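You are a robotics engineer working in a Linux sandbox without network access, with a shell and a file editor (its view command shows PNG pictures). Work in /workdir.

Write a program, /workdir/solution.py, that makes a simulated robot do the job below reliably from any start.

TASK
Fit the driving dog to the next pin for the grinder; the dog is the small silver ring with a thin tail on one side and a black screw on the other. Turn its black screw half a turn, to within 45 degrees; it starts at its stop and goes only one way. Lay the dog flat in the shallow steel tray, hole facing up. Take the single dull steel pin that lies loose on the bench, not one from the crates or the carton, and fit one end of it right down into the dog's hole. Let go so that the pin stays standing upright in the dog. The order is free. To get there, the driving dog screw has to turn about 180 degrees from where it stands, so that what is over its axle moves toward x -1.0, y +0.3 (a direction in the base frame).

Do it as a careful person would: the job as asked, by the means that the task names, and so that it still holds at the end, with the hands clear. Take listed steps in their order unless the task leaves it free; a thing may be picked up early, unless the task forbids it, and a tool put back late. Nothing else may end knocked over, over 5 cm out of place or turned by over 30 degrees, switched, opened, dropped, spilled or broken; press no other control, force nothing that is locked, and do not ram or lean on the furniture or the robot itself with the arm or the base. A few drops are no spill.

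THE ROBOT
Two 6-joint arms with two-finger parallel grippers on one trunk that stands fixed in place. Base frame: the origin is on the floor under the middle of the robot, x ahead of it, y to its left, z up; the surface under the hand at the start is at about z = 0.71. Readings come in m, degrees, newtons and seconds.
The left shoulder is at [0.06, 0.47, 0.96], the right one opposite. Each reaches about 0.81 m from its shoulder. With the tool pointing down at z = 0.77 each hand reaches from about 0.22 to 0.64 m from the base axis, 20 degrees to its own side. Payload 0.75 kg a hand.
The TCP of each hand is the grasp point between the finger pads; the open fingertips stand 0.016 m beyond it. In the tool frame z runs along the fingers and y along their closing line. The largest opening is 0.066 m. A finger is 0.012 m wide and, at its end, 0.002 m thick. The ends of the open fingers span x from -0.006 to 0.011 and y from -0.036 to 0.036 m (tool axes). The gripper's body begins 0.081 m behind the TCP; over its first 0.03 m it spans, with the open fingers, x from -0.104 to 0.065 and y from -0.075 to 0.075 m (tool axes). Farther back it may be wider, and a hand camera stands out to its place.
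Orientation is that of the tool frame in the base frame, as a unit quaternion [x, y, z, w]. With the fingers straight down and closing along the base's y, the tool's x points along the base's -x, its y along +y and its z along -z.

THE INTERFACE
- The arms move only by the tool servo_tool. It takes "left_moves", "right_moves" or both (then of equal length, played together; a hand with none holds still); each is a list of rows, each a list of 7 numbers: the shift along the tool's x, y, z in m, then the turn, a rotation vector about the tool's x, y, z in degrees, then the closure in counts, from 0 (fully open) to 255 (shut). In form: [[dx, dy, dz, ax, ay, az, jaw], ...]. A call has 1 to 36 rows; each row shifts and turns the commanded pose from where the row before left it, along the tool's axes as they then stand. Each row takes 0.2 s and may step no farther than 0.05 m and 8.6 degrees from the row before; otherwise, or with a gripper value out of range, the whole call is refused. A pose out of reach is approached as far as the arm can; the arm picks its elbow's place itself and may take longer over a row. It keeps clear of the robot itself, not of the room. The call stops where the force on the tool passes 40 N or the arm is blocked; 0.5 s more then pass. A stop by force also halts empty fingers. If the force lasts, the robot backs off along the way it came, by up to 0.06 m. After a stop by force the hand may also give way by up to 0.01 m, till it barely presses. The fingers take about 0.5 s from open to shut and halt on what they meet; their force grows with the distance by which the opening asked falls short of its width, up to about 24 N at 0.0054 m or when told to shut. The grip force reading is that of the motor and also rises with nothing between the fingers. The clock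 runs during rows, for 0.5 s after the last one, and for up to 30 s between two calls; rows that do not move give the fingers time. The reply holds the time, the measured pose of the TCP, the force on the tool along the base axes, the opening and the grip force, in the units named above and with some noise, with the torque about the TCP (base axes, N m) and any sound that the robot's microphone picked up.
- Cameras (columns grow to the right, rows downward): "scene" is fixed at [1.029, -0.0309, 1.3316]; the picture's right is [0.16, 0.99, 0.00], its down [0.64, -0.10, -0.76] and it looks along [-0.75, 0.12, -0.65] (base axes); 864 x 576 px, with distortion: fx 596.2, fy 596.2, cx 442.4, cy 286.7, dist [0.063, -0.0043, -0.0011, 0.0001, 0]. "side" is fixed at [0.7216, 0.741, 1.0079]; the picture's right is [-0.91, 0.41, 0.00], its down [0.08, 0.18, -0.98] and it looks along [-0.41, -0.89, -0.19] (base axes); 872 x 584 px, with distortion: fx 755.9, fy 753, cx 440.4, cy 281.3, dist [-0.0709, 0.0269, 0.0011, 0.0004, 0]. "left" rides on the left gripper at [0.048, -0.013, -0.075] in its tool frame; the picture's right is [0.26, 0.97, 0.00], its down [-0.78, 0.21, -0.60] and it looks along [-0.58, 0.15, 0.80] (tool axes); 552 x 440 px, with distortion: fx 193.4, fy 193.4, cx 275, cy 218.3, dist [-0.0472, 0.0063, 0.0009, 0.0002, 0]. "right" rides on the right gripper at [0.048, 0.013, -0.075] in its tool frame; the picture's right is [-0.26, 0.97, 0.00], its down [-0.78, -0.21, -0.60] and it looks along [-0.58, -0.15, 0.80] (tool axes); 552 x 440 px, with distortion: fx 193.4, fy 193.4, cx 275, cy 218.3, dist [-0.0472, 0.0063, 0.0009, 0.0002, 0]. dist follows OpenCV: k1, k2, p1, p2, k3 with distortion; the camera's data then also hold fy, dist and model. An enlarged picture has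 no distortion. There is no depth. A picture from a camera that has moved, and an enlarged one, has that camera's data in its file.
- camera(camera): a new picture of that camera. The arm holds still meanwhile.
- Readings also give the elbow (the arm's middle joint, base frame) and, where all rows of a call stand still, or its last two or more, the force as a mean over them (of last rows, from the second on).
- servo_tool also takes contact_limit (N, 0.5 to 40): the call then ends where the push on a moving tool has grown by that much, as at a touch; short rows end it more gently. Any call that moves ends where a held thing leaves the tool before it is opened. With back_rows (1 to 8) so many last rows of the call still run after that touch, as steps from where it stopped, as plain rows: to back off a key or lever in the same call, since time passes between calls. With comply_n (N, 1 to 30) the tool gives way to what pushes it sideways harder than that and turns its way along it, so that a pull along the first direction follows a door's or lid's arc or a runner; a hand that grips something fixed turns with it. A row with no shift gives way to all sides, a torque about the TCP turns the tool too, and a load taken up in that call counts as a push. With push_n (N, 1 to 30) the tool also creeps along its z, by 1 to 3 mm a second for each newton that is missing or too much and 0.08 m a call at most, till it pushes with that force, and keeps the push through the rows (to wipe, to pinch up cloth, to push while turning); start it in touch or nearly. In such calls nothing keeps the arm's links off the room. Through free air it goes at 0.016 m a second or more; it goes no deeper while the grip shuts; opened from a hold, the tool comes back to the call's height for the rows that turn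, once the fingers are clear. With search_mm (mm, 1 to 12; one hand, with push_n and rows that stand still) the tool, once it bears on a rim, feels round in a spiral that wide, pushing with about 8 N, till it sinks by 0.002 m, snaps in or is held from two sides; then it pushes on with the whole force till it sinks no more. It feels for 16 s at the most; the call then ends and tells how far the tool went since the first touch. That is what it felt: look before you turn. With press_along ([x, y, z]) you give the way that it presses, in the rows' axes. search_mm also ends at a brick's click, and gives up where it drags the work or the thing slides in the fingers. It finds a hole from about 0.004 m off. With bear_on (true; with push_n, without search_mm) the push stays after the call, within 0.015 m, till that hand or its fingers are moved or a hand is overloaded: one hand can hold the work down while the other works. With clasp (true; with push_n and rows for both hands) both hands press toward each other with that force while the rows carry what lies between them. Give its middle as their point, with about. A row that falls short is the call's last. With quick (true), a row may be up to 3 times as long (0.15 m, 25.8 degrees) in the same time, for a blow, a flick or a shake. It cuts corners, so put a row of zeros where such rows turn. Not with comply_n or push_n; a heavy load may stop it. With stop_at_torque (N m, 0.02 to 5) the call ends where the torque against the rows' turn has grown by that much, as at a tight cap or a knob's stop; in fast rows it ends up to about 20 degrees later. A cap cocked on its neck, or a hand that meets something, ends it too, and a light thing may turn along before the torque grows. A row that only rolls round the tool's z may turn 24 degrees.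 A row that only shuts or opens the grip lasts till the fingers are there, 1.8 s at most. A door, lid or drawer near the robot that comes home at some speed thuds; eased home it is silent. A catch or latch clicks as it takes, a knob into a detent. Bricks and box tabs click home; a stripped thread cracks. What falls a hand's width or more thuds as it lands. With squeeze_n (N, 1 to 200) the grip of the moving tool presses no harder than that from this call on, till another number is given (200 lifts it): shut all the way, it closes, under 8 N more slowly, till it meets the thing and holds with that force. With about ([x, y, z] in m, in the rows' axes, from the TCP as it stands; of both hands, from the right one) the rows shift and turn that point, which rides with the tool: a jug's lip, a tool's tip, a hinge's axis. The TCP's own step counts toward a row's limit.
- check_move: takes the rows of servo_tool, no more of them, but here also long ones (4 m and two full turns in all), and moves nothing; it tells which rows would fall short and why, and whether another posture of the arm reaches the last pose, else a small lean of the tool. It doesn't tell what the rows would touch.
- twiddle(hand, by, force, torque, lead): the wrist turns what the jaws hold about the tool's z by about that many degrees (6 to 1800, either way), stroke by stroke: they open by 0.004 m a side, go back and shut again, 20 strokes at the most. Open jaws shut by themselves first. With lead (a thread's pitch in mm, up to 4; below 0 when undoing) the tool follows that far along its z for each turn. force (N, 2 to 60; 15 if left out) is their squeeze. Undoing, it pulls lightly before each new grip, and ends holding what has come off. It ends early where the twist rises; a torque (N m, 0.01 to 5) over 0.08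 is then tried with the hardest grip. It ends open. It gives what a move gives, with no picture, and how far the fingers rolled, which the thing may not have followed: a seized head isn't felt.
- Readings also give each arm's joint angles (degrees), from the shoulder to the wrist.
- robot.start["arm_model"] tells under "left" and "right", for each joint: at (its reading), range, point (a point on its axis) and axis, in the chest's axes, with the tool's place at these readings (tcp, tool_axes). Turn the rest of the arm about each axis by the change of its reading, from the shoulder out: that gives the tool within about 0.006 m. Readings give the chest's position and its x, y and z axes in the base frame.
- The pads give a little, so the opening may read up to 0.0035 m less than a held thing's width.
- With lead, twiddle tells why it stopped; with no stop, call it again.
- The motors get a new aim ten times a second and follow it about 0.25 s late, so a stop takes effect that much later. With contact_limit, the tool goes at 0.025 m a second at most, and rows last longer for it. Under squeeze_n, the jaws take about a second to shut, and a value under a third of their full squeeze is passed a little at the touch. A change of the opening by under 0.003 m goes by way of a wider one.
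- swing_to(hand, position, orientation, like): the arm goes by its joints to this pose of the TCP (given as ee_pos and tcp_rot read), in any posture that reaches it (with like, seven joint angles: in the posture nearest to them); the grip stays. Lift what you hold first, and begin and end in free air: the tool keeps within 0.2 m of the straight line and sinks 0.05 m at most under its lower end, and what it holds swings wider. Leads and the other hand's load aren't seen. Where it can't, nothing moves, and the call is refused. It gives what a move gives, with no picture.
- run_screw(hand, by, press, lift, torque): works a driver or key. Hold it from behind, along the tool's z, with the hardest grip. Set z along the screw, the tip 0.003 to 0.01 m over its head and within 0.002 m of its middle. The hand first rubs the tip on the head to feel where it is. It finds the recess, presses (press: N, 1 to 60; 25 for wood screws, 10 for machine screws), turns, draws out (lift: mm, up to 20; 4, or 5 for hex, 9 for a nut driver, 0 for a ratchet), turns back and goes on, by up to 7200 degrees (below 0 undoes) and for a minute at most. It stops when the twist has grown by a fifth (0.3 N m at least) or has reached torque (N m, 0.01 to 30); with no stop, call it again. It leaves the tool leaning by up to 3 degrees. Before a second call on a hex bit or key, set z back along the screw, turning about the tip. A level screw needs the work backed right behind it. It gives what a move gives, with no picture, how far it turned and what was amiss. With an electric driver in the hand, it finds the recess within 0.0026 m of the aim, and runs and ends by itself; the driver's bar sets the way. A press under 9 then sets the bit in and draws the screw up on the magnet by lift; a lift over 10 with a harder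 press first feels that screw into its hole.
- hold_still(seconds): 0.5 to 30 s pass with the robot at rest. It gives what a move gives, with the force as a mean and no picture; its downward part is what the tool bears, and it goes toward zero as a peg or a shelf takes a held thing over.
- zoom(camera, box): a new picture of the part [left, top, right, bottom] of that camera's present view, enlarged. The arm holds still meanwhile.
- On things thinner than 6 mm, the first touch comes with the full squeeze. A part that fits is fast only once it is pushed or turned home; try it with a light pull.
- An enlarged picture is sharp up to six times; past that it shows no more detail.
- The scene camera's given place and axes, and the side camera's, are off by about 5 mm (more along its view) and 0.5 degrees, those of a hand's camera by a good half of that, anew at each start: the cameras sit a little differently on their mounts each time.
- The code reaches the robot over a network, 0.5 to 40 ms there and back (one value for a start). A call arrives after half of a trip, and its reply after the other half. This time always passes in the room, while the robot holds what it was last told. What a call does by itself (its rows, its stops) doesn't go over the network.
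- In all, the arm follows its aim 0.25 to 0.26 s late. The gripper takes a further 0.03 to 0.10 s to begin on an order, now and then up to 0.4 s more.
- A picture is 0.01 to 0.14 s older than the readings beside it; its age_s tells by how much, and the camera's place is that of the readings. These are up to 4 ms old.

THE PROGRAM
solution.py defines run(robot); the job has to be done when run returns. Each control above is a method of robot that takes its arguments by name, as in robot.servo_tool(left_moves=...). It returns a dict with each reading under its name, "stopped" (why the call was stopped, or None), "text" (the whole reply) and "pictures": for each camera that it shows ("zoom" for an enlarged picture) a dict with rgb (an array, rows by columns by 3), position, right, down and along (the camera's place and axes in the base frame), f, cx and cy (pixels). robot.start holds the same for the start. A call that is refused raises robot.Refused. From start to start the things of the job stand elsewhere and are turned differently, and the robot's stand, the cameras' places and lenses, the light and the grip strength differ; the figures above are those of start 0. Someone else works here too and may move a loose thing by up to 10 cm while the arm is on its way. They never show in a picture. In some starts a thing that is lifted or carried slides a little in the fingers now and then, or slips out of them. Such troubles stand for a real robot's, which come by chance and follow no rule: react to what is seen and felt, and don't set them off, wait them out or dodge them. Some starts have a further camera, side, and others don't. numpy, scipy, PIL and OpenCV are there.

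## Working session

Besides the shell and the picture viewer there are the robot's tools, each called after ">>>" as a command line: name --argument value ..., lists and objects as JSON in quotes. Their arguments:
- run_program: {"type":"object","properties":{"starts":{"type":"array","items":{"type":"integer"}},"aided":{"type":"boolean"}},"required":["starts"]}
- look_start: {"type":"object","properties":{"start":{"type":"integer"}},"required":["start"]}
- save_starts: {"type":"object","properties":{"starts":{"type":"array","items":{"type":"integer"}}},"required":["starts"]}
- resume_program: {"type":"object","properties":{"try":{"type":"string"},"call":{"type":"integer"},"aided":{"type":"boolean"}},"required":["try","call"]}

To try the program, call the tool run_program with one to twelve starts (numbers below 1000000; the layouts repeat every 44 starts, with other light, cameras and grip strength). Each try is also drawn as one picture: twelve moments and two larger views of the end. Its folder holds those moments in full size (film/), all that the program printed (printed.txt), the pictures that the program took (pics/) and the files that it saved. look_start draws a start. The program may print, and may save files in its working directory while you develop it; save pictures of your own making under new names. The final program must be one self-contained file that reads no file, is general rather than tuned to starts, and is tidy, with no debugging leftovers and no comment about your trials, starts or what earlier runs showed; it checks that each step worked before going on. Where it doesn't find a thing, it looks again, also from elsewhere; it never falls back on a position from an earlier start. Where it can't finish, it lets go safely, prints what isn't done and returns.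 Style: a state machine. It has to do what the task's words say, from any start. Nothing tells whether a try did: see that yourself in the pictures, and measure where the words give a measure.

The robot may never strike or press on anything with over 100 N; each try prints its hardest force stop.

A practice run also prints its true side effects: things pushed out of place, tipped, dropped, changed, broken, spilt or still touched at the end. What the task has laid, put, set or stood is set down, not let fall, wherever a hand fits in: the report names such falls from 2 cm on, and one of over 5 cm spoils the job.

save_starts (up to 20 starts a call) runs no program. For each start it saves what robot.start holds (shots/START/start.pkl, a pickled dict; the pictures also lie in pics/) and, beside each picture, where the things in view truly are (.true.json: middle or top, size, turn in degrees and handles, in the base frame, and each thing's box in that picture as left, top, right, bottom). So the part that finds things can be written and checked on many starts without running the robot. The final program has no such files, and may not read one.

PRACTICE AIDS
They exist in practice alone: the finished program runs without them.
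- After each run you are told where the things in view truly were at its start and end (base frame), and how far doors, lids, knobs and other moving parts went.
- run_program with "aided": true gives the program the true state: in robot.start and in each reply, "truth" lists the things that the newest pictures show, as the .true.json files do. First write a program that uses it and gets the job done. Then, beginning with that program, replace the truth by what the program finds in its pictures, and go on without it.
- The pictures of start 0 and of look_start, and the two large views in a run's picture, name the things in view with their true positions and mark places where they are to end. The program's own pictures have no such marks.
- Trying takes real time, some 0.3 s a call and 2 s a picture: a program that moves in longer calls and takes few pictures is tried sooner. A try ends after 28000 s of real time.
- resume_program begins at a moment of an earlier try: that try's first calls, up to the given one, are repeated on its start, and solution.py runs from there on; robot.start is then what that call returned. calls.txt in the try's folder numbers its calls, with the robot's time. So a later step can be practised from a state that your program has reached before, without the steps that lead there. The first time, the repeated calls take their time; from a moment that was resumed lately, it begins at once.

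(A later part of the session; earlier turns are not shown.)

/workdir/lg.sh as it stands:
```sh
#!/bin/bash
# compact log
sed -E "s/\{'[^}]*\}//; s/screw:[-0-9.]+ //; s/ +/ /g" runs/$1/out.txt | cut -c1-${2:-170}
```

View /workdir/pics/a.png

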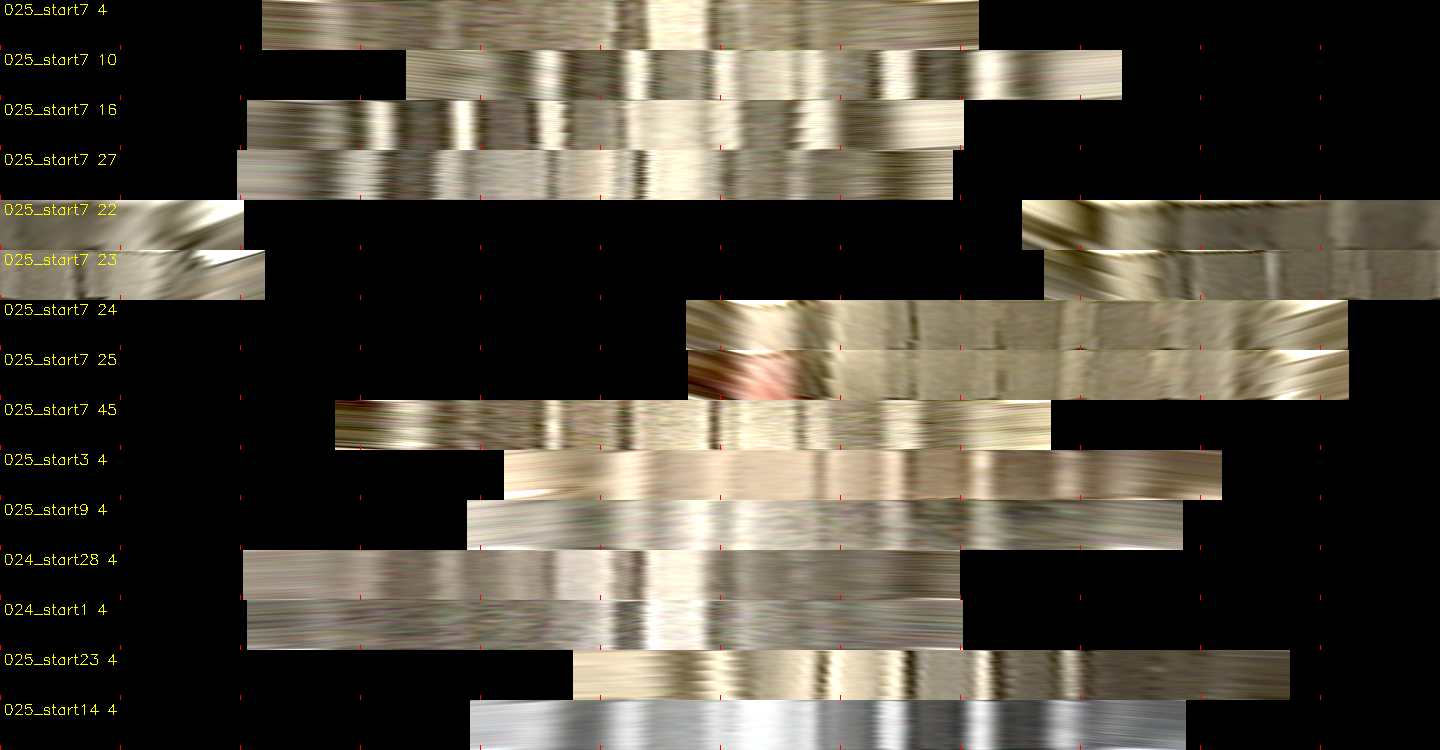

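```bash
cd /workdir; ./lg.sh 025_start0 | sed -n 5,24p; for s in 40 9 4; do echo "--- $s"; ./lg.sh 025_start$s 400 | grep "gauge\|crept\|dipped\|== SEAT\|== REL\|pick" | sed -E 's/dog:.*pin:/pin:/; s/expected \[[^]]*\]//' | cut -c1-140 | head -42; done
```

```text
 candidate tray 0.71 [579.5 110. 735. ] 145.5
 [3] scene tray q=0.73 seen=1.00 off [-0.9 -1.2 -0.6 -0.1 0.3 -0.7]
 sight scene tray [ 0. 0. 0.64 0.07 -0.33 -0. ] 0.2
 candidate dog 0.51 [341.5 30. 717. ] 80.0
 [4] scene dog q=0.68 seen=1.00 off [ 1.9 0.3 1.8 -0.2 -0.2 -7.1]
 sight scene dog [ 0. 0. -1.84 0.2 0.2 -0. ] 0.2
 candidate pin 0.64 [ 286. -192.5 716. ] 28.5
 [5] scene pin q=0.51 seen=1.00 off [-20.4 -1.8 -21.2 0.4 -0.8 0.4]
 candidate pin 0.49 [151. 451. 716.] 0.0
 [6] scene pin q=0.62 seen=1.00 off [12.2 1.4 -2. -0. 0. 0. ]
 sight scene pin [ 0. 0. 2.02 0. -0.01 0. ] 0.0
 [7] left tray q=0.78 seen=0.48 off [-2.8 -2.5 20.5 -0.2 3.6 -1. ]
 sight left tray [ 2.79 2.47 -20.48 0.22 -3.63 0.95] 7.5
 [8] right tray q=0.77 seen=0.32 off [-16.5 22.8 -1.7 1.5 -0.7 0.9]
 sight right tray [ 16.48 -22.77 1.67 -1.49 0.69 -0.9 ] 3.3
== CHOOSE t=0 [0.066, 0.066] dog:[0.337, 0.018, 0.717],y73.0,t0,0.71 pin:[0.289, -0.187, 0.716],y-151.0,t0,0.71
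== REACH t=0 [0.066, 0.066] dog:[0.337, 0.018, 0.717],y73.0,t0,0.71 pin:[0.289, -0.187, 0.716],y-151.0,t0,0.71
 pick left dog True 5.9 [ 71.38 56.14 53.53 -25.92 83.88 120.67] [ 0.43 -0.25 -0.87] [-2.02 1.17 12.48]
 travel right [10. 5. 85. 0. 85. 0.] miss [ 0.27 0.54 -0.01 -0.11 -0.13 0.3 ]
 travel left [ 71.38 56.14 53.53 -25.92 83.88 120.67] miss [ 0.05 -0.49 0.44 0.13 -0.23 -0.07]
--- 40
 pick right dog False 15.5 [54.54 38.68 85.96 19.09 64.63 59.59] [-0.34 0. -0.94] [5.43 0. 9.68]
 pick right dog True 4.4 [ 64.95 47.14 72.59 -19.06 86.49 149.41] [ 0.5 0. -0.87] [-2.33 0. 12.48]
 pick right pin True 3.4 [29.4 47.45 72.88 11.96 87.55 24.67] [-0.5 0. -0.87] [-1.33 0. 9.71]
 gauge [-2.8 -1.13 15.06]  residuals [ 0.01 -0.06 0.02 0.08] lean [1.76 1.16] [-0. -0.]
 gauge [-0.61 1.2 14.34]  residuals [-0.05 0.31 -0.09 -0.19] lean [-0.46 -0.07] [-0. -0.]
 crept 9 [0.12 0.15] [ 0.05 0.42 -0.15 -0.04 -0.03 0.05]
 dipped [-1.04 -0.81 -3.43] pin:[0.475, -0.068, 0.8],y-140.0,t89,0.724
== SEAT t=245 [0.0659, 0.0112] pin:[0.475, -0.068, 0.8],y-140.0,t89,0.724
 gauge [-1.61 -1.84 12.24]  residuals [ 0.02 -0.1 0.04 0.09] lean [ 0.68 -0.38] [-0. -0.]
 crept 6 [ 0.1 -0.15] [-0.01 0.4 -0.03 -0.06 -0.01 0.08]
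 dipped [-1.38 -0.68 -2.58] pin:[0.475, -0.066, 0.801],y-90.0,t90,0.726
== SEAT t=300 [0.0659, 0.0112] pin:[0.475, -0.066, 0.801],y-90.0,t90,0.726
 gauge [-1.29 -3.1 12.78]  residuals [-0.06 0.42 -0.12 -0.25] lean [0.21 0.05] [-0. -0.]
 gauge [-0.47 0.38 14.39]  residuals [-0.01 0.06 -0.01 -0. ] lean [-0.11 -0.05] [-0. -0.]
 crept 1 [ 0.08 -0.04] [-0.03 0.37 -0.18 -0.09 0. 0.08]
 dipped [-0.2 -0.63 -2.75] pin:[0.477, -0.064, 0.8],y-89.0,t90,0.725
== SEAT t=348 [0.0659, 0.0112] pin:[0.477, -0.064, 0.8],y-89.0,t90,0.725
 gauge [-1.06 -1.99 12.22]  residuals [ 0.06 -0.31 0.11 0.26] lean [0.48 0.04] [-0. -0.]
 crept 6 [-0.18 -0.03] [ 0. 0.41 -0.22 -0.08 0.05 0.07]
 dipped [ 0.24 0.71 -0.9 ] pin:[0.478, -0.062, 0.802],y-39.0,t90,0.727
== SEAT t=405 [0.0659, 0.0112] pin:[0.478, -0.062, 0.802],y-39.0,t90,0.727
 gauge [-0.9 -2.23 12.27]  residuals [ 0.02 -0.1 0.04 0.1 ] lean [-0.05 0.09] [-0. -0.]
 crept 11 [ 0.09 -0.03] [ 0.01 0.37 -0.27 -0.11 0.06 0.09]
 dipped [-1.04 -0.16 -0.11] pin:[0.478, -0.06, 0.803],y-67.0,t90,0.728
 gauge [-1.43 0.16 12.84]  residuals [ 0.01 -0.01 0.01 0.05] lean [0. 0.25] [-0. -0.]
 crept 6 [-0.1 -0.17] [-0.07 0.38 -0.34 -0.23 0.07 0.14]
 dipped [1.16 0.05 0.23] pin:[0.48, -0.06, 0.803],y-78.0,t90,0.728
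 gauge [ 0.02 0.58 13.66]  residuals [ 0.04 -0.19 0.07 0.21] lean [ 0.09 -0.09] [-0. -0.]
 crept 7 [-0.13 0.11] [-0.05 0.47 -0.32 -0.11 0.11 0.07]
 dipped [0.08 1.52 0.46] pin:[0.479, -0.058, 0.803],y-27.0,t90,0.728
 gauge [ 0.45 0.26 11.83]  residuals [-0. 0.05 -0.01 -0.02] lean [-0.08 -0.14] [-0. -0.]
 crept 4 [ 0.08 -0.15] [-0.06 0.47 -0.37 -0.22 0.16 0.11]
 dipped [-0.48 -0.85 -1.06] pin:[0.478, -0.061, 0.802],y-30.0,t90,0.727
== SEAT t=540 [0.0659, 0.0112] pin:[0.478, -0.061, 0.802],y-30.0,t90,0.727
 gauge [-2.19 -1.42 11.9 ]  residuals [ 0.03 -0.17 0.06 0.16] lean [0.22 0.19] [-0. -0.]
 gauge [-0.39 1.06 14.43]  residuals [-0. 0.04 -0.01 -0.01] lean [-0.42 -0.16] [-0. -0.]
 crept 7 [-0.08 0.01] [-0.09 0.4 -0.19 -0.12 0.13 0.06]
 dipped [ 1.68 -0.12 -0.13] pin:[0.482, -0.058, 0.803],y-54.0,t90,0.728
 gauge [-0.21 0.85 13.4 ]  residuals [ 0.07 -0.38 0.16 0.37] lean [0.03 0.07] [-0. -0.]
 crept 13 [-0.01 -0.08] [-0.1 0.24 -0.1 -0.16 0.11 0.09]
 dipped [-1.73 0.36 -0.77] pin:[0.48, -0.057, 0.803],y-74.0,t90,0.727
 gauge [ 2.41 0.73 12.01]  residuals [ 0.01 -0.03 0.02 0.05] lean [-0.06 -0.11] [-0. -0.]
--- 9
 pick left dog True 6.7 [ 36.34 56.21 54.7 33.7 70.76 -100.32] [ 0.43 0.25 -0.87] [-2.02 -1.17 12.48]
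 pick left dog False 17.9 [ 45.83 43.7 79.83 16.22 26.82 -24.18] [-0.43 0.25 -0.87] [ 2.02 -1.17 12.48]
 pick left dog True 5.7 [ 21.02 45.99 81.22 -125.75 -49.73 77.74] [ 0.56 0.32 -0.77] [-3.35 -1.93 12.07]
 pick left dog True 6.5 [ 51.78 55.05 56.54 -30.31 67.86 97.41] [ 0.43 -0.25 -0.87] [-2.02 1.17 12.48]
 pick left dog True 5.8 [ 21. 46.04 81.15 -125.91 -50.03 77.83] [ 0.56 0.32 -0.77] [-3.35 -1.93 12.07]
 pick right pin False 21.9 [23.83 53.11 64.77 32.25 50.57 70.9 ] [ 0.5 -0.24 -0.83] [ 1.33 1.8 11.17]
 pick left pin True 4.2 [35.47 45.33 76.85 38.26 49.18 94.48] [-0.5 0. -0.87] [-1.33 0. 9.71]
 gauge [-1.86 -0.56 14.5 ]  residuals [ 0.03 2.25 0.12 -0.35 -0.15 -0.23] lean [ 1.76 -0.6 ] [-0.26 -0.28 0.07]
 gauge [ 1.01 0.28 13.93]  residuals [-0.04 2.09 -0.06 -0.29 -0.1 -0.45] lean [-0.11 -0.3 ] [-0.05 -0.05 0.01]
 crept 5 [ 0.04 -0.15] [ 0.02 0.46 -0.09 0.07 -0.04 -0.03]
 dipped [-0.11 0.53 -0.38] pin:[0.618, 0.187, 0.803],y83.0,t90,0.728
 gauge [-0.23 0.66 12.45]  residuals [-0.01 1.81 0.03 -0.4 -0.14 -0.35] lean [0.29 0.26] [-0.28 -0.3 0.08]
 crept 20 [-0.07 -0.01] [ 0. 0.38 -0.07 -0.1 -0.11 0.07]
 dipped [ 0.27 0.35 -0.25] pin:[0.617, 0.186, 0.803],y80.0,t90,0.728
 gauge [ 0.69 -0.86 13.12]  residuals [ 0.02 2.69 0.09 -0.29 -0.12 -0.27] lean [-0.23 -0.33] [-0.03 -0.03 0.01]
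 crept 14 [-0.13 0.06] [ 0.01 0.35 -0.07 -0.05 -0.07 0.06]
 dipped [ 0.69 -0.46 0.34] pin:[0.617, 0.187, 0.803],y16.0,t90,0.728
 gauge [ 0.28 0.26 12.46]  residuals [-0. 1.11 0.04 -0.41 -0.14 -0.36] lean [ 0.23 -0.04] [-0.29 -0.31 0.08]
 crept 2 [ 0.07 -0.06] [-0.01 0.41 -0.12 -0.07 -0.11 0.07]
 dipped [0.43 0.72 0.26] pin:[0.617, 0.188, 0.803],y69.0,t90,0.728
 gauge [-0.1 1.06 11.9 ]  residuals [-0.06 2.37 -0.09 -0.35 -0.08 -0.29] lean [0.15 0.02] [-0.34 -0.37 0.09]
 crept 7 [0.02 0.05] [-0.04 0.53 -0.11 -0.13 -0.08 0.09]
 dipped [-1.84 0.3 -3.74] pin:[0.614, 0.188, 0.799],y29.0,t90,0.724
== SEAT t=458 [0.0111, 0.0659] pin:[0.614, 0.188, 0.799],y29.0,t90,0.724
 gauge [-4.58 -1.08 11.54]  residuals [ 0.08 -0.27 0.16 0.07 0.02 0.31] lean [ 2.03 -0.42] [-0.27 -0.29 0.08]
 gauge [-0.48 0.58 13.13]  residuals [ 0.05 1.02 0.19 -0.47 -0.19 -0.35] lean [-0.11 -0.42] [-0.1 -0.11 0.03]
 crept 3 [0.02 0.15] [-0.04 0.29 -0.06 -0.06 -0.04 0.08]
 dipped [ 0.94 -0.61 0.31] pin:[0.62, 0.188, 0.803],y-162.0,t90,0.728
 gauge [ 0.54 0.95 11.59]  residuals [ 0.06 -0.01 0.16 -0.01 -0.03 0.04] lean [-0.11 -0.07] [-0.09 -0.09 0.02]
 crept 3 [ 0.07 -0.18] [-0.01 0.38 -0.06 -0.28 -0.01 0.19]
 dipped [ 0.01 1.32 -0.11] pin:[0.619, 0.19, 0.803],y37.0,t90,0.728
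 gauge [-0.37 0.36 12.04]  residuals [ 0.08 0.9 0.3 -0.53 -0.2 -0.27] lean [-0.03 -0.24] [-0.17 -0.18 0.04]
 crept 13 [-0.07 0.16] [-0. 0.24 -0.12 -0.21 -0.04 0.16]
 dipped [-0.07 -2.08 2.96] pin:[0.619, 0.187, 0.806],y-141.0,t90,0.731
 gauge [-0.15 -0.79 12.28]  residuals [ 0.13 -0.11 0.37 -0.17 -0.04 0.37] lean [0.05 0.03] [-0.13 -0.14 0.04]
 crept 3 [-0.08 0.15] [ 0.06 0.34 -0.13 -0.11 -0.07 0.11]
 dipped [1.49 0.3 0.5 ] pin:[0.62, 0.19, 0.804],y-128.0,t90,0.728
 gauge [-0.35 -0.18 11.3 ]  residuals [ 0.06 -0.1 0.14 0.03 -0. 0.13] lean [-0.19 -0.17] [-0.2 -0.21 0.05]
 crept 5 [-0.12 0.14] [ 0.07 0.3 -0.11 -0.14 -0.03 0.14]
 dipped [-0.38 0.13 1.48] pin:[0.618, 0.19, 0.805],y-145.0,t90,0.73
 gauge [-0.29 0.34 12.51]  residuals [ 0.1 0.08 0.3 -0.11 -0.07 0.04] lean [ 0.08 -0.04] [-0.15 -0.16 0.04]
 crept 7 [0.06 0.17] [ 0.03 0.28 -0.08 -0.2 0. 0.17]
--- 4
 pick left dog True 5.1 [ 53.84 31.33 103.4 40.88 24.68 -71.32] [ 0.5 0. -0.87] [-2.33 0. 12.48]
 pick left dog True 8.6 [ 47.26 54.66 57.8 30.14 63.43 -90.13] [ 0.43 0.25 -0.87] [-2.02 -1.17 12.48]
 pick right pin True 3.6 [32.88 42.15 83.66 28.27 67.24 55.85] [ 0.5 -0. -0.87] [ 1.33 -0. 9.71]
 gauge [-0.37 -1.18 13.11]  residuals [ 0.17 -12.18 -1.99 0.49 0.01 -0.52] lean [ 0.25 -0.21] [-2.37 2.34 0.19]
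 crept 2 [-0.14 0.04] [-0.04 0.44 -0.04 -0.1 -0.15 0.15]
 dipped [-0.02 -0.6 -0.88] pin:[0.524, -0.006, 0.803],y52.0,t87,0.728
== SEAT t=211 [0.066, 0.0113] pin:[0.524, -0.006, 0.803],y52.0,t87,0.728
 gauge [-3.62 -6.51 12.38]  residuals [ 0.01 0.16 0.01 -0.17] lean [1.94 1.79] [-0. 0.]
 gauge [ 0.12 0.73 14.37]  residuals [-0.19 -0.16 0.28 0.2 0.03 0.04] lean [-0.06 0.09] [-0.1 0.09 0.01]
 crept 4 [-0.11 0.03] [-0.04 0.28 0.08 -0.12 -0.19 0.19]
 dipped [-0.32 -0.24 -1.13] pin:[0.525, -0.002, 0.802],y113.0,t90,0.727
== SEAT t=264 [0.066, 0.0113] pin:[0.525, -0.002, 0.802],y113.0,t90,0.727
 gauge [-1.89 -4.24 14.34]  residuals [ 0.01 0.22 0.02 -0.24] lean [-0.43 -0.45] [-0. -0.]
 gauge [ 0.09 0.06 13.71]  residuals [-0.13 -0.05 0.2 0.32 0.05 -0.28] lean [0.09 0. ] [-0.04 0.04 0. ]
 crept 4 [ 0.04 -0.02] [-0.01 0.42 -0.02 -0.05 -0.24 0.17]
 dipped [-0.86 -0.06 -0.63] pin:[0.527, 0.003, 0.802],y87.0,t90,0.727
 gauge [ 1.02 0.87 11.67]  residuals [-0.16 0.08 0.23 -0.02 0.04 -0.08] lean [ 0.34 -0.04] [-0.07 0.07 0.01]
 crept 11 [-0.11 -0.12] [ 0. 0.37 0.03 0.15 -0.32 0.07]
 dipped [-0.82 1.11 -0.43] pin:[0.527, 0.003, 0.803],y-26.0,t90,0.728
 gauge [ 0.91 -0.43 10.97]  residuals [ 0.2 0.23 -0.28 -0.01 -0.01 -0.54] lean [ 0.13 -0.18] [-0.16 0.16 0.02]
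 crept 21 [ 0.1 -0.05] [ 0.09 0.32 -0.05 0.09 -0.26 0.07]
 dipped [-0.13 0.06 0.31] pin:[0.525, 0.003, 0.804],y125.0,t90,0.729
 gauge [ 0.41 -0.01 12.19]  residuals [ 0.26 0.25 -0.37 -0.01 -0.01 -0.61] lean [-0.17 -0.1 ] [-0.14 0.13 0.01]
 crept 13 [0.19 0.03] [ 0.07 0.37 -0.05 -0.02 -0.2 0.12]
 dipped [ 0.43 -0.4 -0.02] pin:[0.526, 0.003, 0.804],y152.0,t90,0.729
 gauge [-0.19 1.7 12.39]  residuals [-0.1 0.03 0.15 0.12 0.04 -0.2 ] lean [-0.15 -0.2 ] [-0.01 0.01 0. ]
 crept 6 [-0.03 -0.11] [ 0.09 0.39 -0.05 0.11 -0.25 0.04]
 dipped [-0.62 0.19 -1.66] pin:[0.525, 0.002, 0.802],y47.0,t89,0.727
== SEAT t=480 [0.066, 0.0113] pin:[0.525, 0.002, 0.802],y47.0,t89,0.727
== RELEASE t=495 [0.066, 0.0113] pin:[0.526, 0.003, 0.789],y-141.0,t91,0.714
 gauge [ -0.76 2.85 128.5 ]  residuals [-0.3 -3. 1.57 10.41 -0.02 0.48] lean [0.13 0.14] [-0.01 0.01 0. ]
```

```bash
cd /workdir/dev; wc -l *.py; cat job.py
```

```text
   177 arm.py
    97 arm0.py
    11 build.py
    53 dbg.py
    68 devtools.py
    47 exp1.py
    85 exp2.py
    16 exp3.py
   222 eyes.py
    87 geo.py
   360 job.py
    87 kin.py
   252 plan.py
   172 shapes.py
  1661 sol.py
    16 t1.py
    25 t2.py
    18 t3.py
    16 t4.py
    24 t5.py
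    25 t6.py
    17 t7.py
    15 t8.py
    11 t9.py
    62 tplan.py
   227 vision.py
    12 vw.py
  3863 total
from plan import *
from contextlib import suppress
from enum import Enum

# --------------------------------------------------------------------------- the job

State = Enum("State", "PREPARE SURVEY CHOOSE REACH GRIP SET_ASIDE OFFER_SCREW TURN_SCREW LAY_DOG AIM_PIN ENTER SEAT "
                      "RELEASE INSPECT FINISH RECOVER GIVE_UP DONE")


class Job:
    """The state machine. Each state is the method of its name and returns the next state."""

    HALF_TURN = 180
    PARK = np.array([10., 5, 85, 0, 85, 0])
    MOST_SETBACKS, MOST_STEPS = 14, 150

    def __init__(self, robot):
        self.arms = {side: Arm(robot, side) for side in ("left", "right")}
        self.arms["left"].partner, self.arms["right"].partner = self.arms["right"], self.arms["left"]
        self.world = World(self.arms, View.of(robot.start["pictures"]["scene"]))
        self.eyes = Eyes(robot, self.arms, self.world)
        self.planner = Planner(self.arms, self.world)
        self.troubles = (Setback, robot.Refused)
        self.turned, self.entries, self.pin_stands = 0.0, 0, False
        self.pick = self.bearing = self.target = None

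    def run(self):
        state, steps, setbacks = State.PREPARE, 0, 0
        while state is not State.DONE:
            steps += 1
            if steps > self.MOST_STEPS or setbacks > self.MOST_SETBACKS:
                state = State.GIVE_UP
            report(self, state)
            try:
                state = getattr(self, state.name.lower())()
            except self.troubles as trouble:
                print(f"{state.name}: {trouble}")
                trace("SETBACK", trouble)
                state, setbacks = State.RECOVER, setbacks + 1

    # What is known

    @property
    def holder(self):
        return next((arm for arm in self.arms.values() if arm.load), None)

    @property
    def screw_turned(self):
        return self.turned > self.HALF_TURN - 15

    @property
    def dog_laid(self):
        return DOG in self.world.resting and self.world.in_tray(apply(self.world.resting[DOG], DOG.core), 0.004)

    @property
    def wanted(self):
        return PIN if self.screw_turned and self.dog_laid else DOG

    @property
    def missing(self):
        loads = [arm.load for arm in self.arms.values()]
        return [model for model in (TRAY, DOG, PIN) if model not in self.world.resting and model not in loads]

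    @property
    def depth(self):
        """How far the held pin's lower end is below the mouth of the hole."""
        return (self.target - apply(self.holder.held, PIN.HALF * EX))[2]

    # Shared steps

    def travel(self, arm, joints):
        if abs(joints - arm.joints).max() > 2:
            arm.anchor()
            arm.land(self.planner.route(arm, joints), 0.7 if arm.load else 1.0)
            trace("   travel", arm.side, joints, "miss", arm.joints - joints)
        if abs(joints - arm.joints).max() > 20:
            raise Setback(f"the {arm.side} arm did not arrive")

    def park(self, *arms):
        for arm in arms:
            if not arm.load:
                self.travel(arm, self.PARK)

    def watch(self, arm, target, elevation):
        """Bring an empty hand's camera to bear on a point, if that can be done."""
        viewpoint = None if arm.load else self.planner.viewpoint(arm, target, elevation)
        if viewpoint:
            self.travel(arm, viewpoint.joints)
        return bool(viewpoint)

    def lookouts(self):
        """The cameras to search with: first as they stand, then with the arms out of the way, then from close by."""
        yield from ("scene", "left", "right")
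        self.park(*self.arms.values())
        yield "scene"
        for x, y in ((0.4, 0.1), (0.55, 0.25), (0.6, -0.05), (0.32, 0.3)):
            for arm in self.arms.values():
                self.park(arm.partner)
                if self.watch(arm, np.array([x, y * np.sign(arm.chain.shoulder[1]), self.world.bench]), 65):
                    yield arm.side

    def confirm(self, model, *cameras):
        if not any(self.eyes.look(camera, model) for camera in cameras):
            self.world.forget(model)
            raise Setback(f"the {model.name} doesn't show where it was")

    def check_load(self, arm):
        """See how the load now sits in the fingers."""
        fit = self.eyes.examine(arm.side, arm.load, arm.held, 3, 3)
        if fit:
            grasp = inv(arm.pose) @ fit.pose
            arm.grasp = squared(grasp) if arm.load is PIN else grasp

    def put_down(self, arm, place):
        model = arm.load
        self.check_load(arm)
        arm.settle(raised(place, 0.008) @ inv(arm.grasp), 0.0015)
        self.check_load(arm)
        arm.line(raised(place, -0.0015) @ inv(arm.grasp), free=False)
        trace("   put", offset(arm.held, place))
        self.world.assume(model, self.world.lying(model, arm.held), 4)
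        arm.withdraw(0.08)
        self.confirm(model, arm.side, "scene")

    def over_hole(self, height, aside=0.0):
        return upright(self.target + aside + height * EZ, self.bearing) @ inv(self.holder.grasp)

    # States

    def prepare(self):
        for arm in self.arms.values():
            self.eyes.fit_mount(arm)
        return State.SURVEY

    def survey(self):
        if not self.missing:
            return State.CHOOSE
        for camera in self.lookouts():
            self.eyes.find(camera, self.missing)
            if not self.missing:
                for side in self.arms:
                    self.eyes.look(side, TRAY)
                return State.CHOOSE
        raise Setback("not found: " + ", ".join(model.name for model in self.missing))

    def choose(self):
        if not self.holder:
            return State.REACH
        if self.holder.load is not self.wanted or not self.pick.working:
            return State.SET_ASIDE
        if self.wanted is PIN:
            return State.AIM_PIN
        return State.LAY_DOG if self.screw_turned else State.OFFER_SCREW

    def reach(self):
        self.pick = pick = self.planner.pick(self.wanted)
        trace("   pick", pick.arm.side, pick.model.name, pick.working, round(pick.cost, 1), pick.joints, pick.grip[:3, 2], 1000 * pick.grip[:3, 3])
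        self.park(pick.arm.partner)
        self.travel(pick.arm, pick.joints)
        self.confirm(pick.model, pick.arm.side)
        return State.GRIP

    def grip(self):
        arm, model = self.pick.arm, self.pick.model
        planned = self.world.resting[model] @ self.pick.grip
        cost, joints = self.planner.picking(arm, model, planned[None])
        if np.isinf(cost[0]) or abs(joints[0] - arm.joints).max() > 40:
            return State.REACH
        arm.set_opening(model.WIDTH + SPARE)
        arm.settle(approach(planned)[1], 0.002)
        self.confirm(model, arm.side)
        lying = self.world.resting[model]
        if gap(lying @ self.pick.grip, planned)[0] > 0.005:
            return State.GRIP
        arm.settle(lying @ self.pick.grip, tries=3)
        trace("   at", offset(arm.pose, lying @ self.pick.grip))
        arm.set_opening(0)
        self.world.forget(model)
        if not arm.grips(model.WIDTH):
            raise Setback(f"the fingers shut to {arm.opening:.4f} m, which isn't the {model.name}'s width")
        self.world.vacated.append(apply(lying, model.bounds))
        grasp = inv(arm.pose) @ lying
        arm.load, arm.grasp = model, squared(grasp) if model is PIN else grasp
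        arm.line(raised(arm.pose, LIFT))
        self.check_load(arm)
        return State.CHOOSE

    def set_aside(self):
        arm = self.holder
        onward = self.planner.onward(arm.load) if arm.load is self.wanted else [0, 0]
        spot = self.planner.put(arm, *self.planner.spots(arm.load, onward))
        if not spot:
            raise Setback(f"no place to put the {arm.load.name} down")
        self.park(arm.partner)
        self.travel(arm, spot[1])
        self.put_down(arm, spot[0])
        return State.CHOOSE

    def offer_screw(self):
        meeting = self.planner.meeting(self.holder, self.HALF_TURN - self.turned)
        if not meeting:
            return State.SET_ASIDE
        self.park(self.holder.partner)
        self.travel(self.holder, meeting.joints)
        self.check_load(self.holder)
        trace("   meeting", 1000 * self.holder.held[:3, 3], self.holder.held[:3, 0])
        return State.TURN_SCREW

    def turn_screw(self):
        holder, turner = self.holder, self.holder.partner
        dog, degrees = holder.held, self.HALF_TURN - self.turned
        cost, joints, rolls = self.planner.turning(turner, dog[None], degrees)
        best = cheapest(cost[0], joints[0])
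        if not best:
            raise Setback("the free hand can't reach the screw")
        roll = rolls[best.index]
        self.travel(turner, best.joints)
        for scatter, stance, opening in (((18, 3), on_screw(roll + 90, 0.02), WIDEST), ((3, 1.5), on_screw(roll, 0.02), 0.035),
                                         ((2, 0.2), on_screw(roll), 0.035), ((1, 0.2), on_screw(roll), 0)):
            fit = self.eyes.examine(turner.side, DOG, dog, *scatter)
            if fit:
                dog = fit.pose
            elif turner.opening > 0.05:
                raise Setback("the free hand's camera doesn't show the screw")
            turner.settle(dog @ stance, 0.0015 if opening else 0.0007)
            turner.set_opening(opening)
        if not turner.grips(2 * DOG.HEAD):
            raise Setback("the fingers missed the screw's head")
        for share in (0.25, 0.5, 0.75, 1):
            before = inv(holder.pose) @ turner.pose
            try:
                turner.line(dog @ on_screw(roll + share * degrees), free=False)
            finally:
                if holder.grips(DOG.WIDTH):
                    self.turned += rotvec(inv(before) @ inv(holder.pose) @ turner.pose)[2]
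            trace("   turned", round(self.turned, 1), turner.opening, holder.opening, truth_text(turner.reply.get("truth")))
            if not turner.grips(2 * DOG.HEAD):
                raise Setback("the fingers came off the screw's head")
        turner.withdraw(0.05)
        return State.CHOOSE

    def lay_dog(self):
        arm = self.holder
        self.park(arm.partner)
        self.check_load(arm)
        berth = self.planner.put(arm, *self.planner.berths())
        if not berth:
            return State.SET_ASIDE
        within_tray = inv(self.world.resting[TRAY]) @ berth[0]
        trace("   berth", 1000 * within_tray[:3, 3], heading(within_tray[:3, 0]))
        self.travel(arm, berth[1])
        self.confirm(TRAY, arm.side, "scene")
        berth = self.planner.put(arm, (self.world.resting[TRAY] @ within_tray)[None], 0)
        if not berth or abs(berth[1] - arm.joints).max() > 20:
            return State.LAY_DOG
        arm.line(raised(berth[0], 0.03) @ inv(arm.grasp))
        self.put_down(arm, berth[0])
        return State.CHOOSE

    def aim_pin(self):
        arm, hole = self.holder, self.world.hole
        cost, joints, bearings = self.planner.inserting(arm, hole[None], arm.grasp[None])
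        best = cheapest(cost[0, :, 0], joints[0, :, 0])
        if not best:
            return State.SET_ASIDE
        self.park(arm.partner)
        self.travel(arm, best.joints)
        self.watch(arm.partner, hole, 38)
        self.confirm(TRAY, arm.partner.side, "scene", arm.side)
        self.confirm(DOG, arm.partner.side, "scene", arm.side)
        if np.linalg.norm(self.world.hole - hole) > 0.015 or not self.dog_laid:
            return State.CHOOSE
        self.check_load(arm)
        self.bearing, self.target = bearings[0][best.index], self.world.hole
        return State.ENTER

    def enter(self):
        arm = self.holder
        for _ in range(4):
            arm.settle(self.over_hole(0.013), 0.002)
            gauged = self.eyes.gauge(arm.held, PIN.HALF)
            if not gauged:
                raise Setback("no camera shows the pin over the dog")
            (place, axis), tip = gauged, apply(arm.held, PIN.HALF * EX)
            self.target = tip - place
            arm.grasp = inv(arm.pose) @ swing(arm.held[:3, 0], axis, tip) @ arm.held
            if np.linalg.norm(place[:2]) < 0.0025 and place[2] > 0.008 and angle(axis, -EZ) < 1.5:
                break
        phase, self.entries = 2.4 * self.entries, self.entries + 1
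        aside = min(0.0003 * (self.entries // 2), 0.0012) * np.array([np.cos(phase), np.sin(phase), 0])
        outward = unit((self.target - arm.chain.shoulder) * (1, 1, 0))
        arm.settle(self.over_hole(0.004, aside + 0.001 * outward), 0.0015)
        tip = apply(arm.grasp, PIN.HALF * EX)
        arm.creep(tip, self.target + aside)
        arm.dip(tip, 0.0022 - self.depth)
        trace("   dipped", 1000 * (apply(arm.held, PIN.HALF * EX) - self.target), truth_text(arm.reply.get("truth")))
        if self.depth > 0.0008:
            return State.SEAT
        arm.line(raised(arm.pose, 0.012))
        return State.ENTER

    def seat(self):
        """Wiggle the pin down, bearing away from the screw, whose tip stands into the hole."""
        arm, stalls = self.holder, 0
        for step in range(20):
            before = self.depth
            if before > 2 * DOG.REST - 0.0005 or (before > 0.0115 and stalls > 1):
                return State.RELEASE
            urge = min(1 + stalls / 2, 3)
            aside = 0.0007 * np.array([np.cos(2.4 * step), np.sin(2.4 * step), 0]) - 0.001 * urge * self.world.resting[DOG][:3, 0]
            arm.line(self.over_hole(-before - 0.0035 * urge, aside), free=False)
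            stalls = stalls + 1 if self.depth < before + 0.0005 else 0
            trace("      seat", 1000 * (apply(arm.held, PIN.HALF * EX) - self.target), truth_text(arm.reply.get("truth")))
        arm.line(raised(arm.pose, self.depth + 0.012))
        return State.ENTER

    def release(self):
        self.world.assume(PIN, upright(self.world.hole - 2 * DOG.REST * EZ, self.bearing), 0)
        self.holder.withdraw(0.05)
        return State.INSPECT

    def inspect(self):
        gauged = self.eyes.gauge(self.world.resting[PIN], -PIN.HALF)
        if not gauged:
            self.world.forget(PIN)
            raise Setback("the pin doesn't show standing in the dog")
        self.pin_stands = True
        return State.FINISH

    def finish(self):
        self.park(self.pick.arm.partner, self.pick.arm)
        print(f"Done: the screw is turned by {self.turned:.0f} degrees and the pin stands in the dog, in the tray.")
        return State.DONE

    def recover(self):
        for arm in self.arms.values():
            if arm.load and arm.opening < 0.004:
                arm.load = None
        for arm in self.arms.values():
            if not arm.load and arm.jaw:
                arm.withdraw(0.04)
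        return State.FINISH if self.pin_stands else State.SURVEY

    def give_up(self):
        with suppress(*self.troubles):
            self.recover()
        with suppress(*self.troubles):
            if self.holder:
                self.set_aside()
        with suppress(*self.troubles):
            self.park(*self.arms.values())
        left = {"turning the screw": self.screw_turned, "laying the dog in the tray": self.dog_laid,
                "standing the pin in the dog": self.pin_stands}
        print("Stopped. Not done:", ", ".join(step for step, done in left.items() if not done) or "parking the arms")
        return State.DONE


def run(robot):
    Job(robot).run()
```

```bash
cd /workdir/dev; cat arm.py; cat geo.py
```

```text
from vision import *

# --------------------------------------------------------------------------- arms

WIDEST = 0.066


class Setback(Exception):
    """A step did not work out; the state machine takes stock and goes on from what it finds."""


class Arm:
    """Moves one soft arm. A joint sags under weight, slides when its aim leads by enough, and only creeps short of that."""

    LEAD = np.array([0.15, 1.1, 0.33, 0.15, 0.25, 0.08])
    CREEP = np.array([7, 45, 10, 15, 12, 60])
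    HULL = np.vstack([corners((-0.03, 0.03), np.linspace(-0.078, 0.078, 5), (-0.072, -0.1)),
                      corners([0.065], (-0.028, 0.028), (-0.068, -0.1)), corners((-0.07, -0.106), (-0.027, 0.027), [-0.082]),
                      corners([-0.125], (-0.027, 0.027), (-0.11, -0.14))])

    def __init__(self, robot, side):
        self.robot, self.side = robot, side
        self.chain = Chain(robot.start["arm_model"][side], np.array(robot.start["chest position"]))
        self.trim = np.array([0.08, 0, 0, 0, 0, 0.05])
        self.jaw = 0
        self.partner = self.aim = self.load = self.grasp = None
        self.read(robot.start)
        self.mount = inv(self.pose) @ View.of(robot.start["pictures"][side]).frame

    @property
    def pose(self):
        return self.chain.forward(self.joints)

    @property
    def held(self):
        return self.pose @ self.grasp

    def as_read(self, joints):
        return self.chain.forward(joints - self.chain.bias)

    def grips(self, width):
        return -0.004 < self.opening - width < 0.003

    def body(self, poses, opening, laden=False):
        """Points on fingers, hand and forearm for each tool pose, and the margin that each needs."""
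        parts = [(Fingers(opening).skin(), 0.003), (self.HULL, 0.014), (np.outer((-0.13, -0.165, -0.2), EZ), 0.055)]
        if laden and self.load:
            parts.append((apply(self.grasp, self.load.core), 0.009))
        hand = apply_each(poses, np.vstack([points for points, _ in parts]).astype(np.float32))
        wrist = hand[..., -1:, :]
        forearm = wrist + np.arange(0.05, 0.26, 0.05)[:, None] * unit(self.chain.shoulder - wrist)
        margins = [margin for points, margin in parts for _ in points] + [0.045] * forearm.shape[-2]
        return np.concatenate([hand, forearm.astype(np.float32)], -2), np.array(margins, np.float32)

    def boxes(self):
        """The room that hand and forearm now take up."""
        T, places, _ = self.chain.frames(self.joints)
        half = self.opening / 2 + 0.02
        hand = [Solid.box((-0.02, 0.02), (-half, half), (-0.07, 0.016)), Solid.box((-0.03, 0.065), (-0.078, 0.078), (-0.11, -0.068)),
                Solid.box((-0.125, 0), (-0.027, 0.027), (-0.14, -0.08)), Solid.box((-0.05, 0.05), (-0.05, 0.05), (-0.25, -0.1))]
        forearm = Solid.box((0, self.chain.fore), (-0.05, 0.05), (-0.05, 0.05))
        return [box.moved(T) for box in hand] + [forearm.moved(pose(places[2]) @ swing(EX, places[4] - places[2]))]

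    def read(self, reply):
        joints = np.array(reply[self.side + "_joint angles"], float)[Chain.MOVING]
        J = self.chain.jacobian(joints)[:3]
        finer = 1000 * (reply[self.side + "_ee_pos"] - self.as_read(joints)[:3, 3])
        self.joints = joints + J.T @ np.linalg.solve(J @ J.T + np.eye(3), finer)
        self.opening = reply[self.side + "_opening"]
        self.reply = reply  # dev

    def call(self, control, **arguments):
        reply = control(**arguments)
        self.read(reply)
        self.partner.read(reply)
        if reply["stopped"]:
            self.aim = None
            raise Setback(f"the {self.side} arm was stopped: {reply['stopped']}")
        for arm in (self, self.partner):
            if arm.load and arm.opening < 0.004:
                raise Setback(f"the {arm.load.name} has left the {arm.side} hand")

    def anchor(self):
        """Rows only add to the commanded pose, so give it a known value."""
        aim = self.slack(self.joints)
        T = self.as_read(aim)
        self.call(self.robot.swing_to, hand=self.side, position=T[:3, 3].tolist(),
                  orientation=Rotation.from_matrix(T[:3, :3]).as_quat().tolist())
        self.aim = aim

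    def slack(self, joints):
        """The aim at which the motors just carry the arm and its load at these joints."""
        T, places, axes = self.chain.frames(joints)
        elbow, hand, tip = (-np.cross(axes, p - places)[:, 2] for p in (places[2], apply(T, (-0.01, 0, -0.1)), T[:3, 3]))
        sag = elbow * (0, 1.7, 0, 0, 0, 0) + hand * (0, 2.5, 0.8, 4, 0.8, 0)
        return joints + self.trim - sag - tip * (0, 0.3, 0.25, 1, 0.6, 0) * (self.load.WEIGHT if self.load else 0)

    def play(self, stations, pace=1.0):
        """Lead the aim through joint stations."""
        if self.aim is None:
            self.anchor()
        rows, aim, last = [], self.aim, self.as_read(self.aim)
        for station in stations:
            change = station - aim
            sweep = np.array([gap(self.as_read(aim + s * change), self.as_read(aim + (s + 0.2) * change))
                              for s in (0, 0.4, 0.8)]).max(axis=0) * 5
            count = int(max(sweep[0] / 0.03, sweep[1] / 6.5, abs(change).max() / 8) / pace) + 1
            for s in np.arange(1, count + 1) / count:
                here = self.as_read(aim + s * change)
                step, last = inv(last) @ here, here
                rows.append([float(v) for v in (*step[:3, 3], *rotvec(step))] + [self.jaw])
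            aim = station
        self.aim = None
        for first in range(0, len(rows), 36):
            self.call(self.robot.servo_tool, **{self.side + "_moves": rows[first:first + 36]})
        self.aim = aim

    def land(self, stations, pace=1.0, free=True):
        """Go through joint stations, leading each joint by its friction, and rest at the last with slack joints."""
        aims, before = [], self.joints
        for station in stations:
            aims.append(self.slack(station) + self.LEAD * np.clip((station - before) / 0.08, -1, 1))
            before = station
        self.play(aims + [aims[-1]] * 2 + [self.slack(before)], pace)
        if free:
            self.trim += np.clip(before - self.joints, -0.5, 0.5) * (0.1, 0.4, 0.2, 0.1, 0.15, 0.05)

    def line(self, T, free=True):
        """Move straight to a pose. Only a move through free air tells how the joints need trimming."""
        start, joints, stations = self.pose, self.joints, []
        distance, degrees = gap(start, T)
        count = int(max(distance / 0.012, degrees / 4)) + 1
        for s in np.r_[[0.25] * int(distance > 0.004), 1:count + 1] / count:
            joints = self.chain.follow(blend(start, T, s), joints)
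            stations.append(joints)
        if self.chain.room(np.array(stations)).min() < min(-0.5, self.chain.room(self.joints) - 0.1):
            raise Setback(f"the {self.side} arm can't reach")
        self.land(stations, 0.6, free)

    def settle(self, T, within=0.001, tries=4):
        for _ in range(tries):
            self.line(T)
            if gap(self.pose, T)[0] < within:
                break

    def creep(self, point, target):
        """Creep till the shoulder alone would lower a point, given in the tool's frame, onto a target."""
        drive = self.LEAD * (1, 0, 1, 0, 0.7, 0)
        for _ in range(25):
            place = apply(self.pose, point)
            J = self.chain.jacobian(self.joints, place)[:3]
            landing = np.eye(3)[:2] - np.outer(J[:2, 1] / J[2, 1], EZ)
            miss = landing @ (target - place) * 1000
            if np.linalg.norm(miss) < 0.2:
                break
            effort = np.linalg.pinv(landing @ J * drive / self.CREEP) @ miss
            seconds = np.clip(abs(effort).max(), 0.7, 2.5)
            lead = drive * effort / max(seconds, abs(effort).max())
            self.trim += 0.06 * lead
            self.play([self.slack(self.joints) + lead] * round((seconds - 0.5) / 0.2))
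        trace("   crept", _, miss, self.trim)

    def dip(self, point, depth):
        """Lower a point by the shoulder alone; friction holds the other joints where they are."""
        rate = self.chain.jacobian(self.joints, apply(self.pose, point))[2, 1]
        self.play([self.slack(self.joints) + (0, self.LEAD[1] - 1000 * depth / rate, 0, 0, 0, 0)] * 4)

    def set_opening(self, width):
        self.jaw = int(np.clip(round(255 * (1 - width / WIDEST)), 0, 255))
        self.play([self.slack(self.joints) if self.aim is None else self.aim] * 3)

    def withdraw(self, distance):
        """Let go, back off along the fingers and open wide."""
        self.load = None
        self.set_opening(self.opening + 0.016)
        self.line(backed(self.pose, distance))
        self.set_opening(WIDEST)
import numpy as np
import cv2
from scipy.spatial.transform import Rotation

# --------------------------------------------------------------------------- geometry

EX, EY, EZ = np.eye(3)


def unit(v):
    v = np.asarray(v, float)
    return v / np.maximum(np.linalg.norm(v, axis=-1, keepdims=True), 1e-12)


def pose(position=(0, 0, 0), axes=None):
    T = np.eye(4)
    T[:3, 3] = position
    if axes is not None:
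        T[:3, :3] = axes
    return T


def turn(degrees, about=(0, 0, 0)):
    """The turn by a rotation vector, in degrees, about a point."""
    R = cv2.Rodrigues(np.radians(np.asarray(degrees, float)))[0]
    return pose(about - R @ about, R)


def inv(T):
    return pose(-T[:3, :3].T @ T[:3, 3], T[:3, :3].T)


def apply(T, points):
    return np.asarray(points) @ T[:3, :3].T + T[:3, 3]


def apply_each(poses, points):
    return points @ np.swapaxes(poses[..., :3, :3], -1, -2) + poses[..., None, :3, 3]


def rotvec(T):
    return Rotation.from_matrix(T[:3, :3]).as_rotvec(degrees=True)


def gap(A, B):
    """Distance (m) and angle (degrees) between two poses."""
    return np.linalg.norm(A[:3, 3] - B[:3, 3]), np.linalg.norm(rotvec(inv(A) @ B))


def offset(A, B):
    """The shift (mm) and the turn (degrees) from A to B, along the base axes."""
    return np.r_[1000 * (B[:3, 3] - A[:3, 3]), rotvec(B @ inv(A))]


def blend(A, B, s):
    T = A @ turn(s * rotvec(inv(A) @ B))
    T[:3, 3] = A[:3, 3] + s * (B[:3, 3] - A[:3, 3])
    return T


def angle(a, b):
    return np.degrees(np.arccos(np.clip(unit(a) @ unit(b), -1, 1)))


def swing(a, b, about=(0, 0, 0)):
    """The shortest turn that takes direction a to direction b."""
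    return turn(unit(np.cross(a, b)) * angle(a, b), about)


def flat(x, y, z, yaw):
    return pose((x, y, z)) @ turn(yaw * EZ)


def heading(v):
    return np.degrees(np.arctan2(v[1], v[0]))


def raised(T, height):
    return pose(height * EZ) @ T


def backed(T, distance):
    return T @ pose(-distance * EZ)


def wrap(degrees):
    return (degrees + 180) % 360 - 180
```

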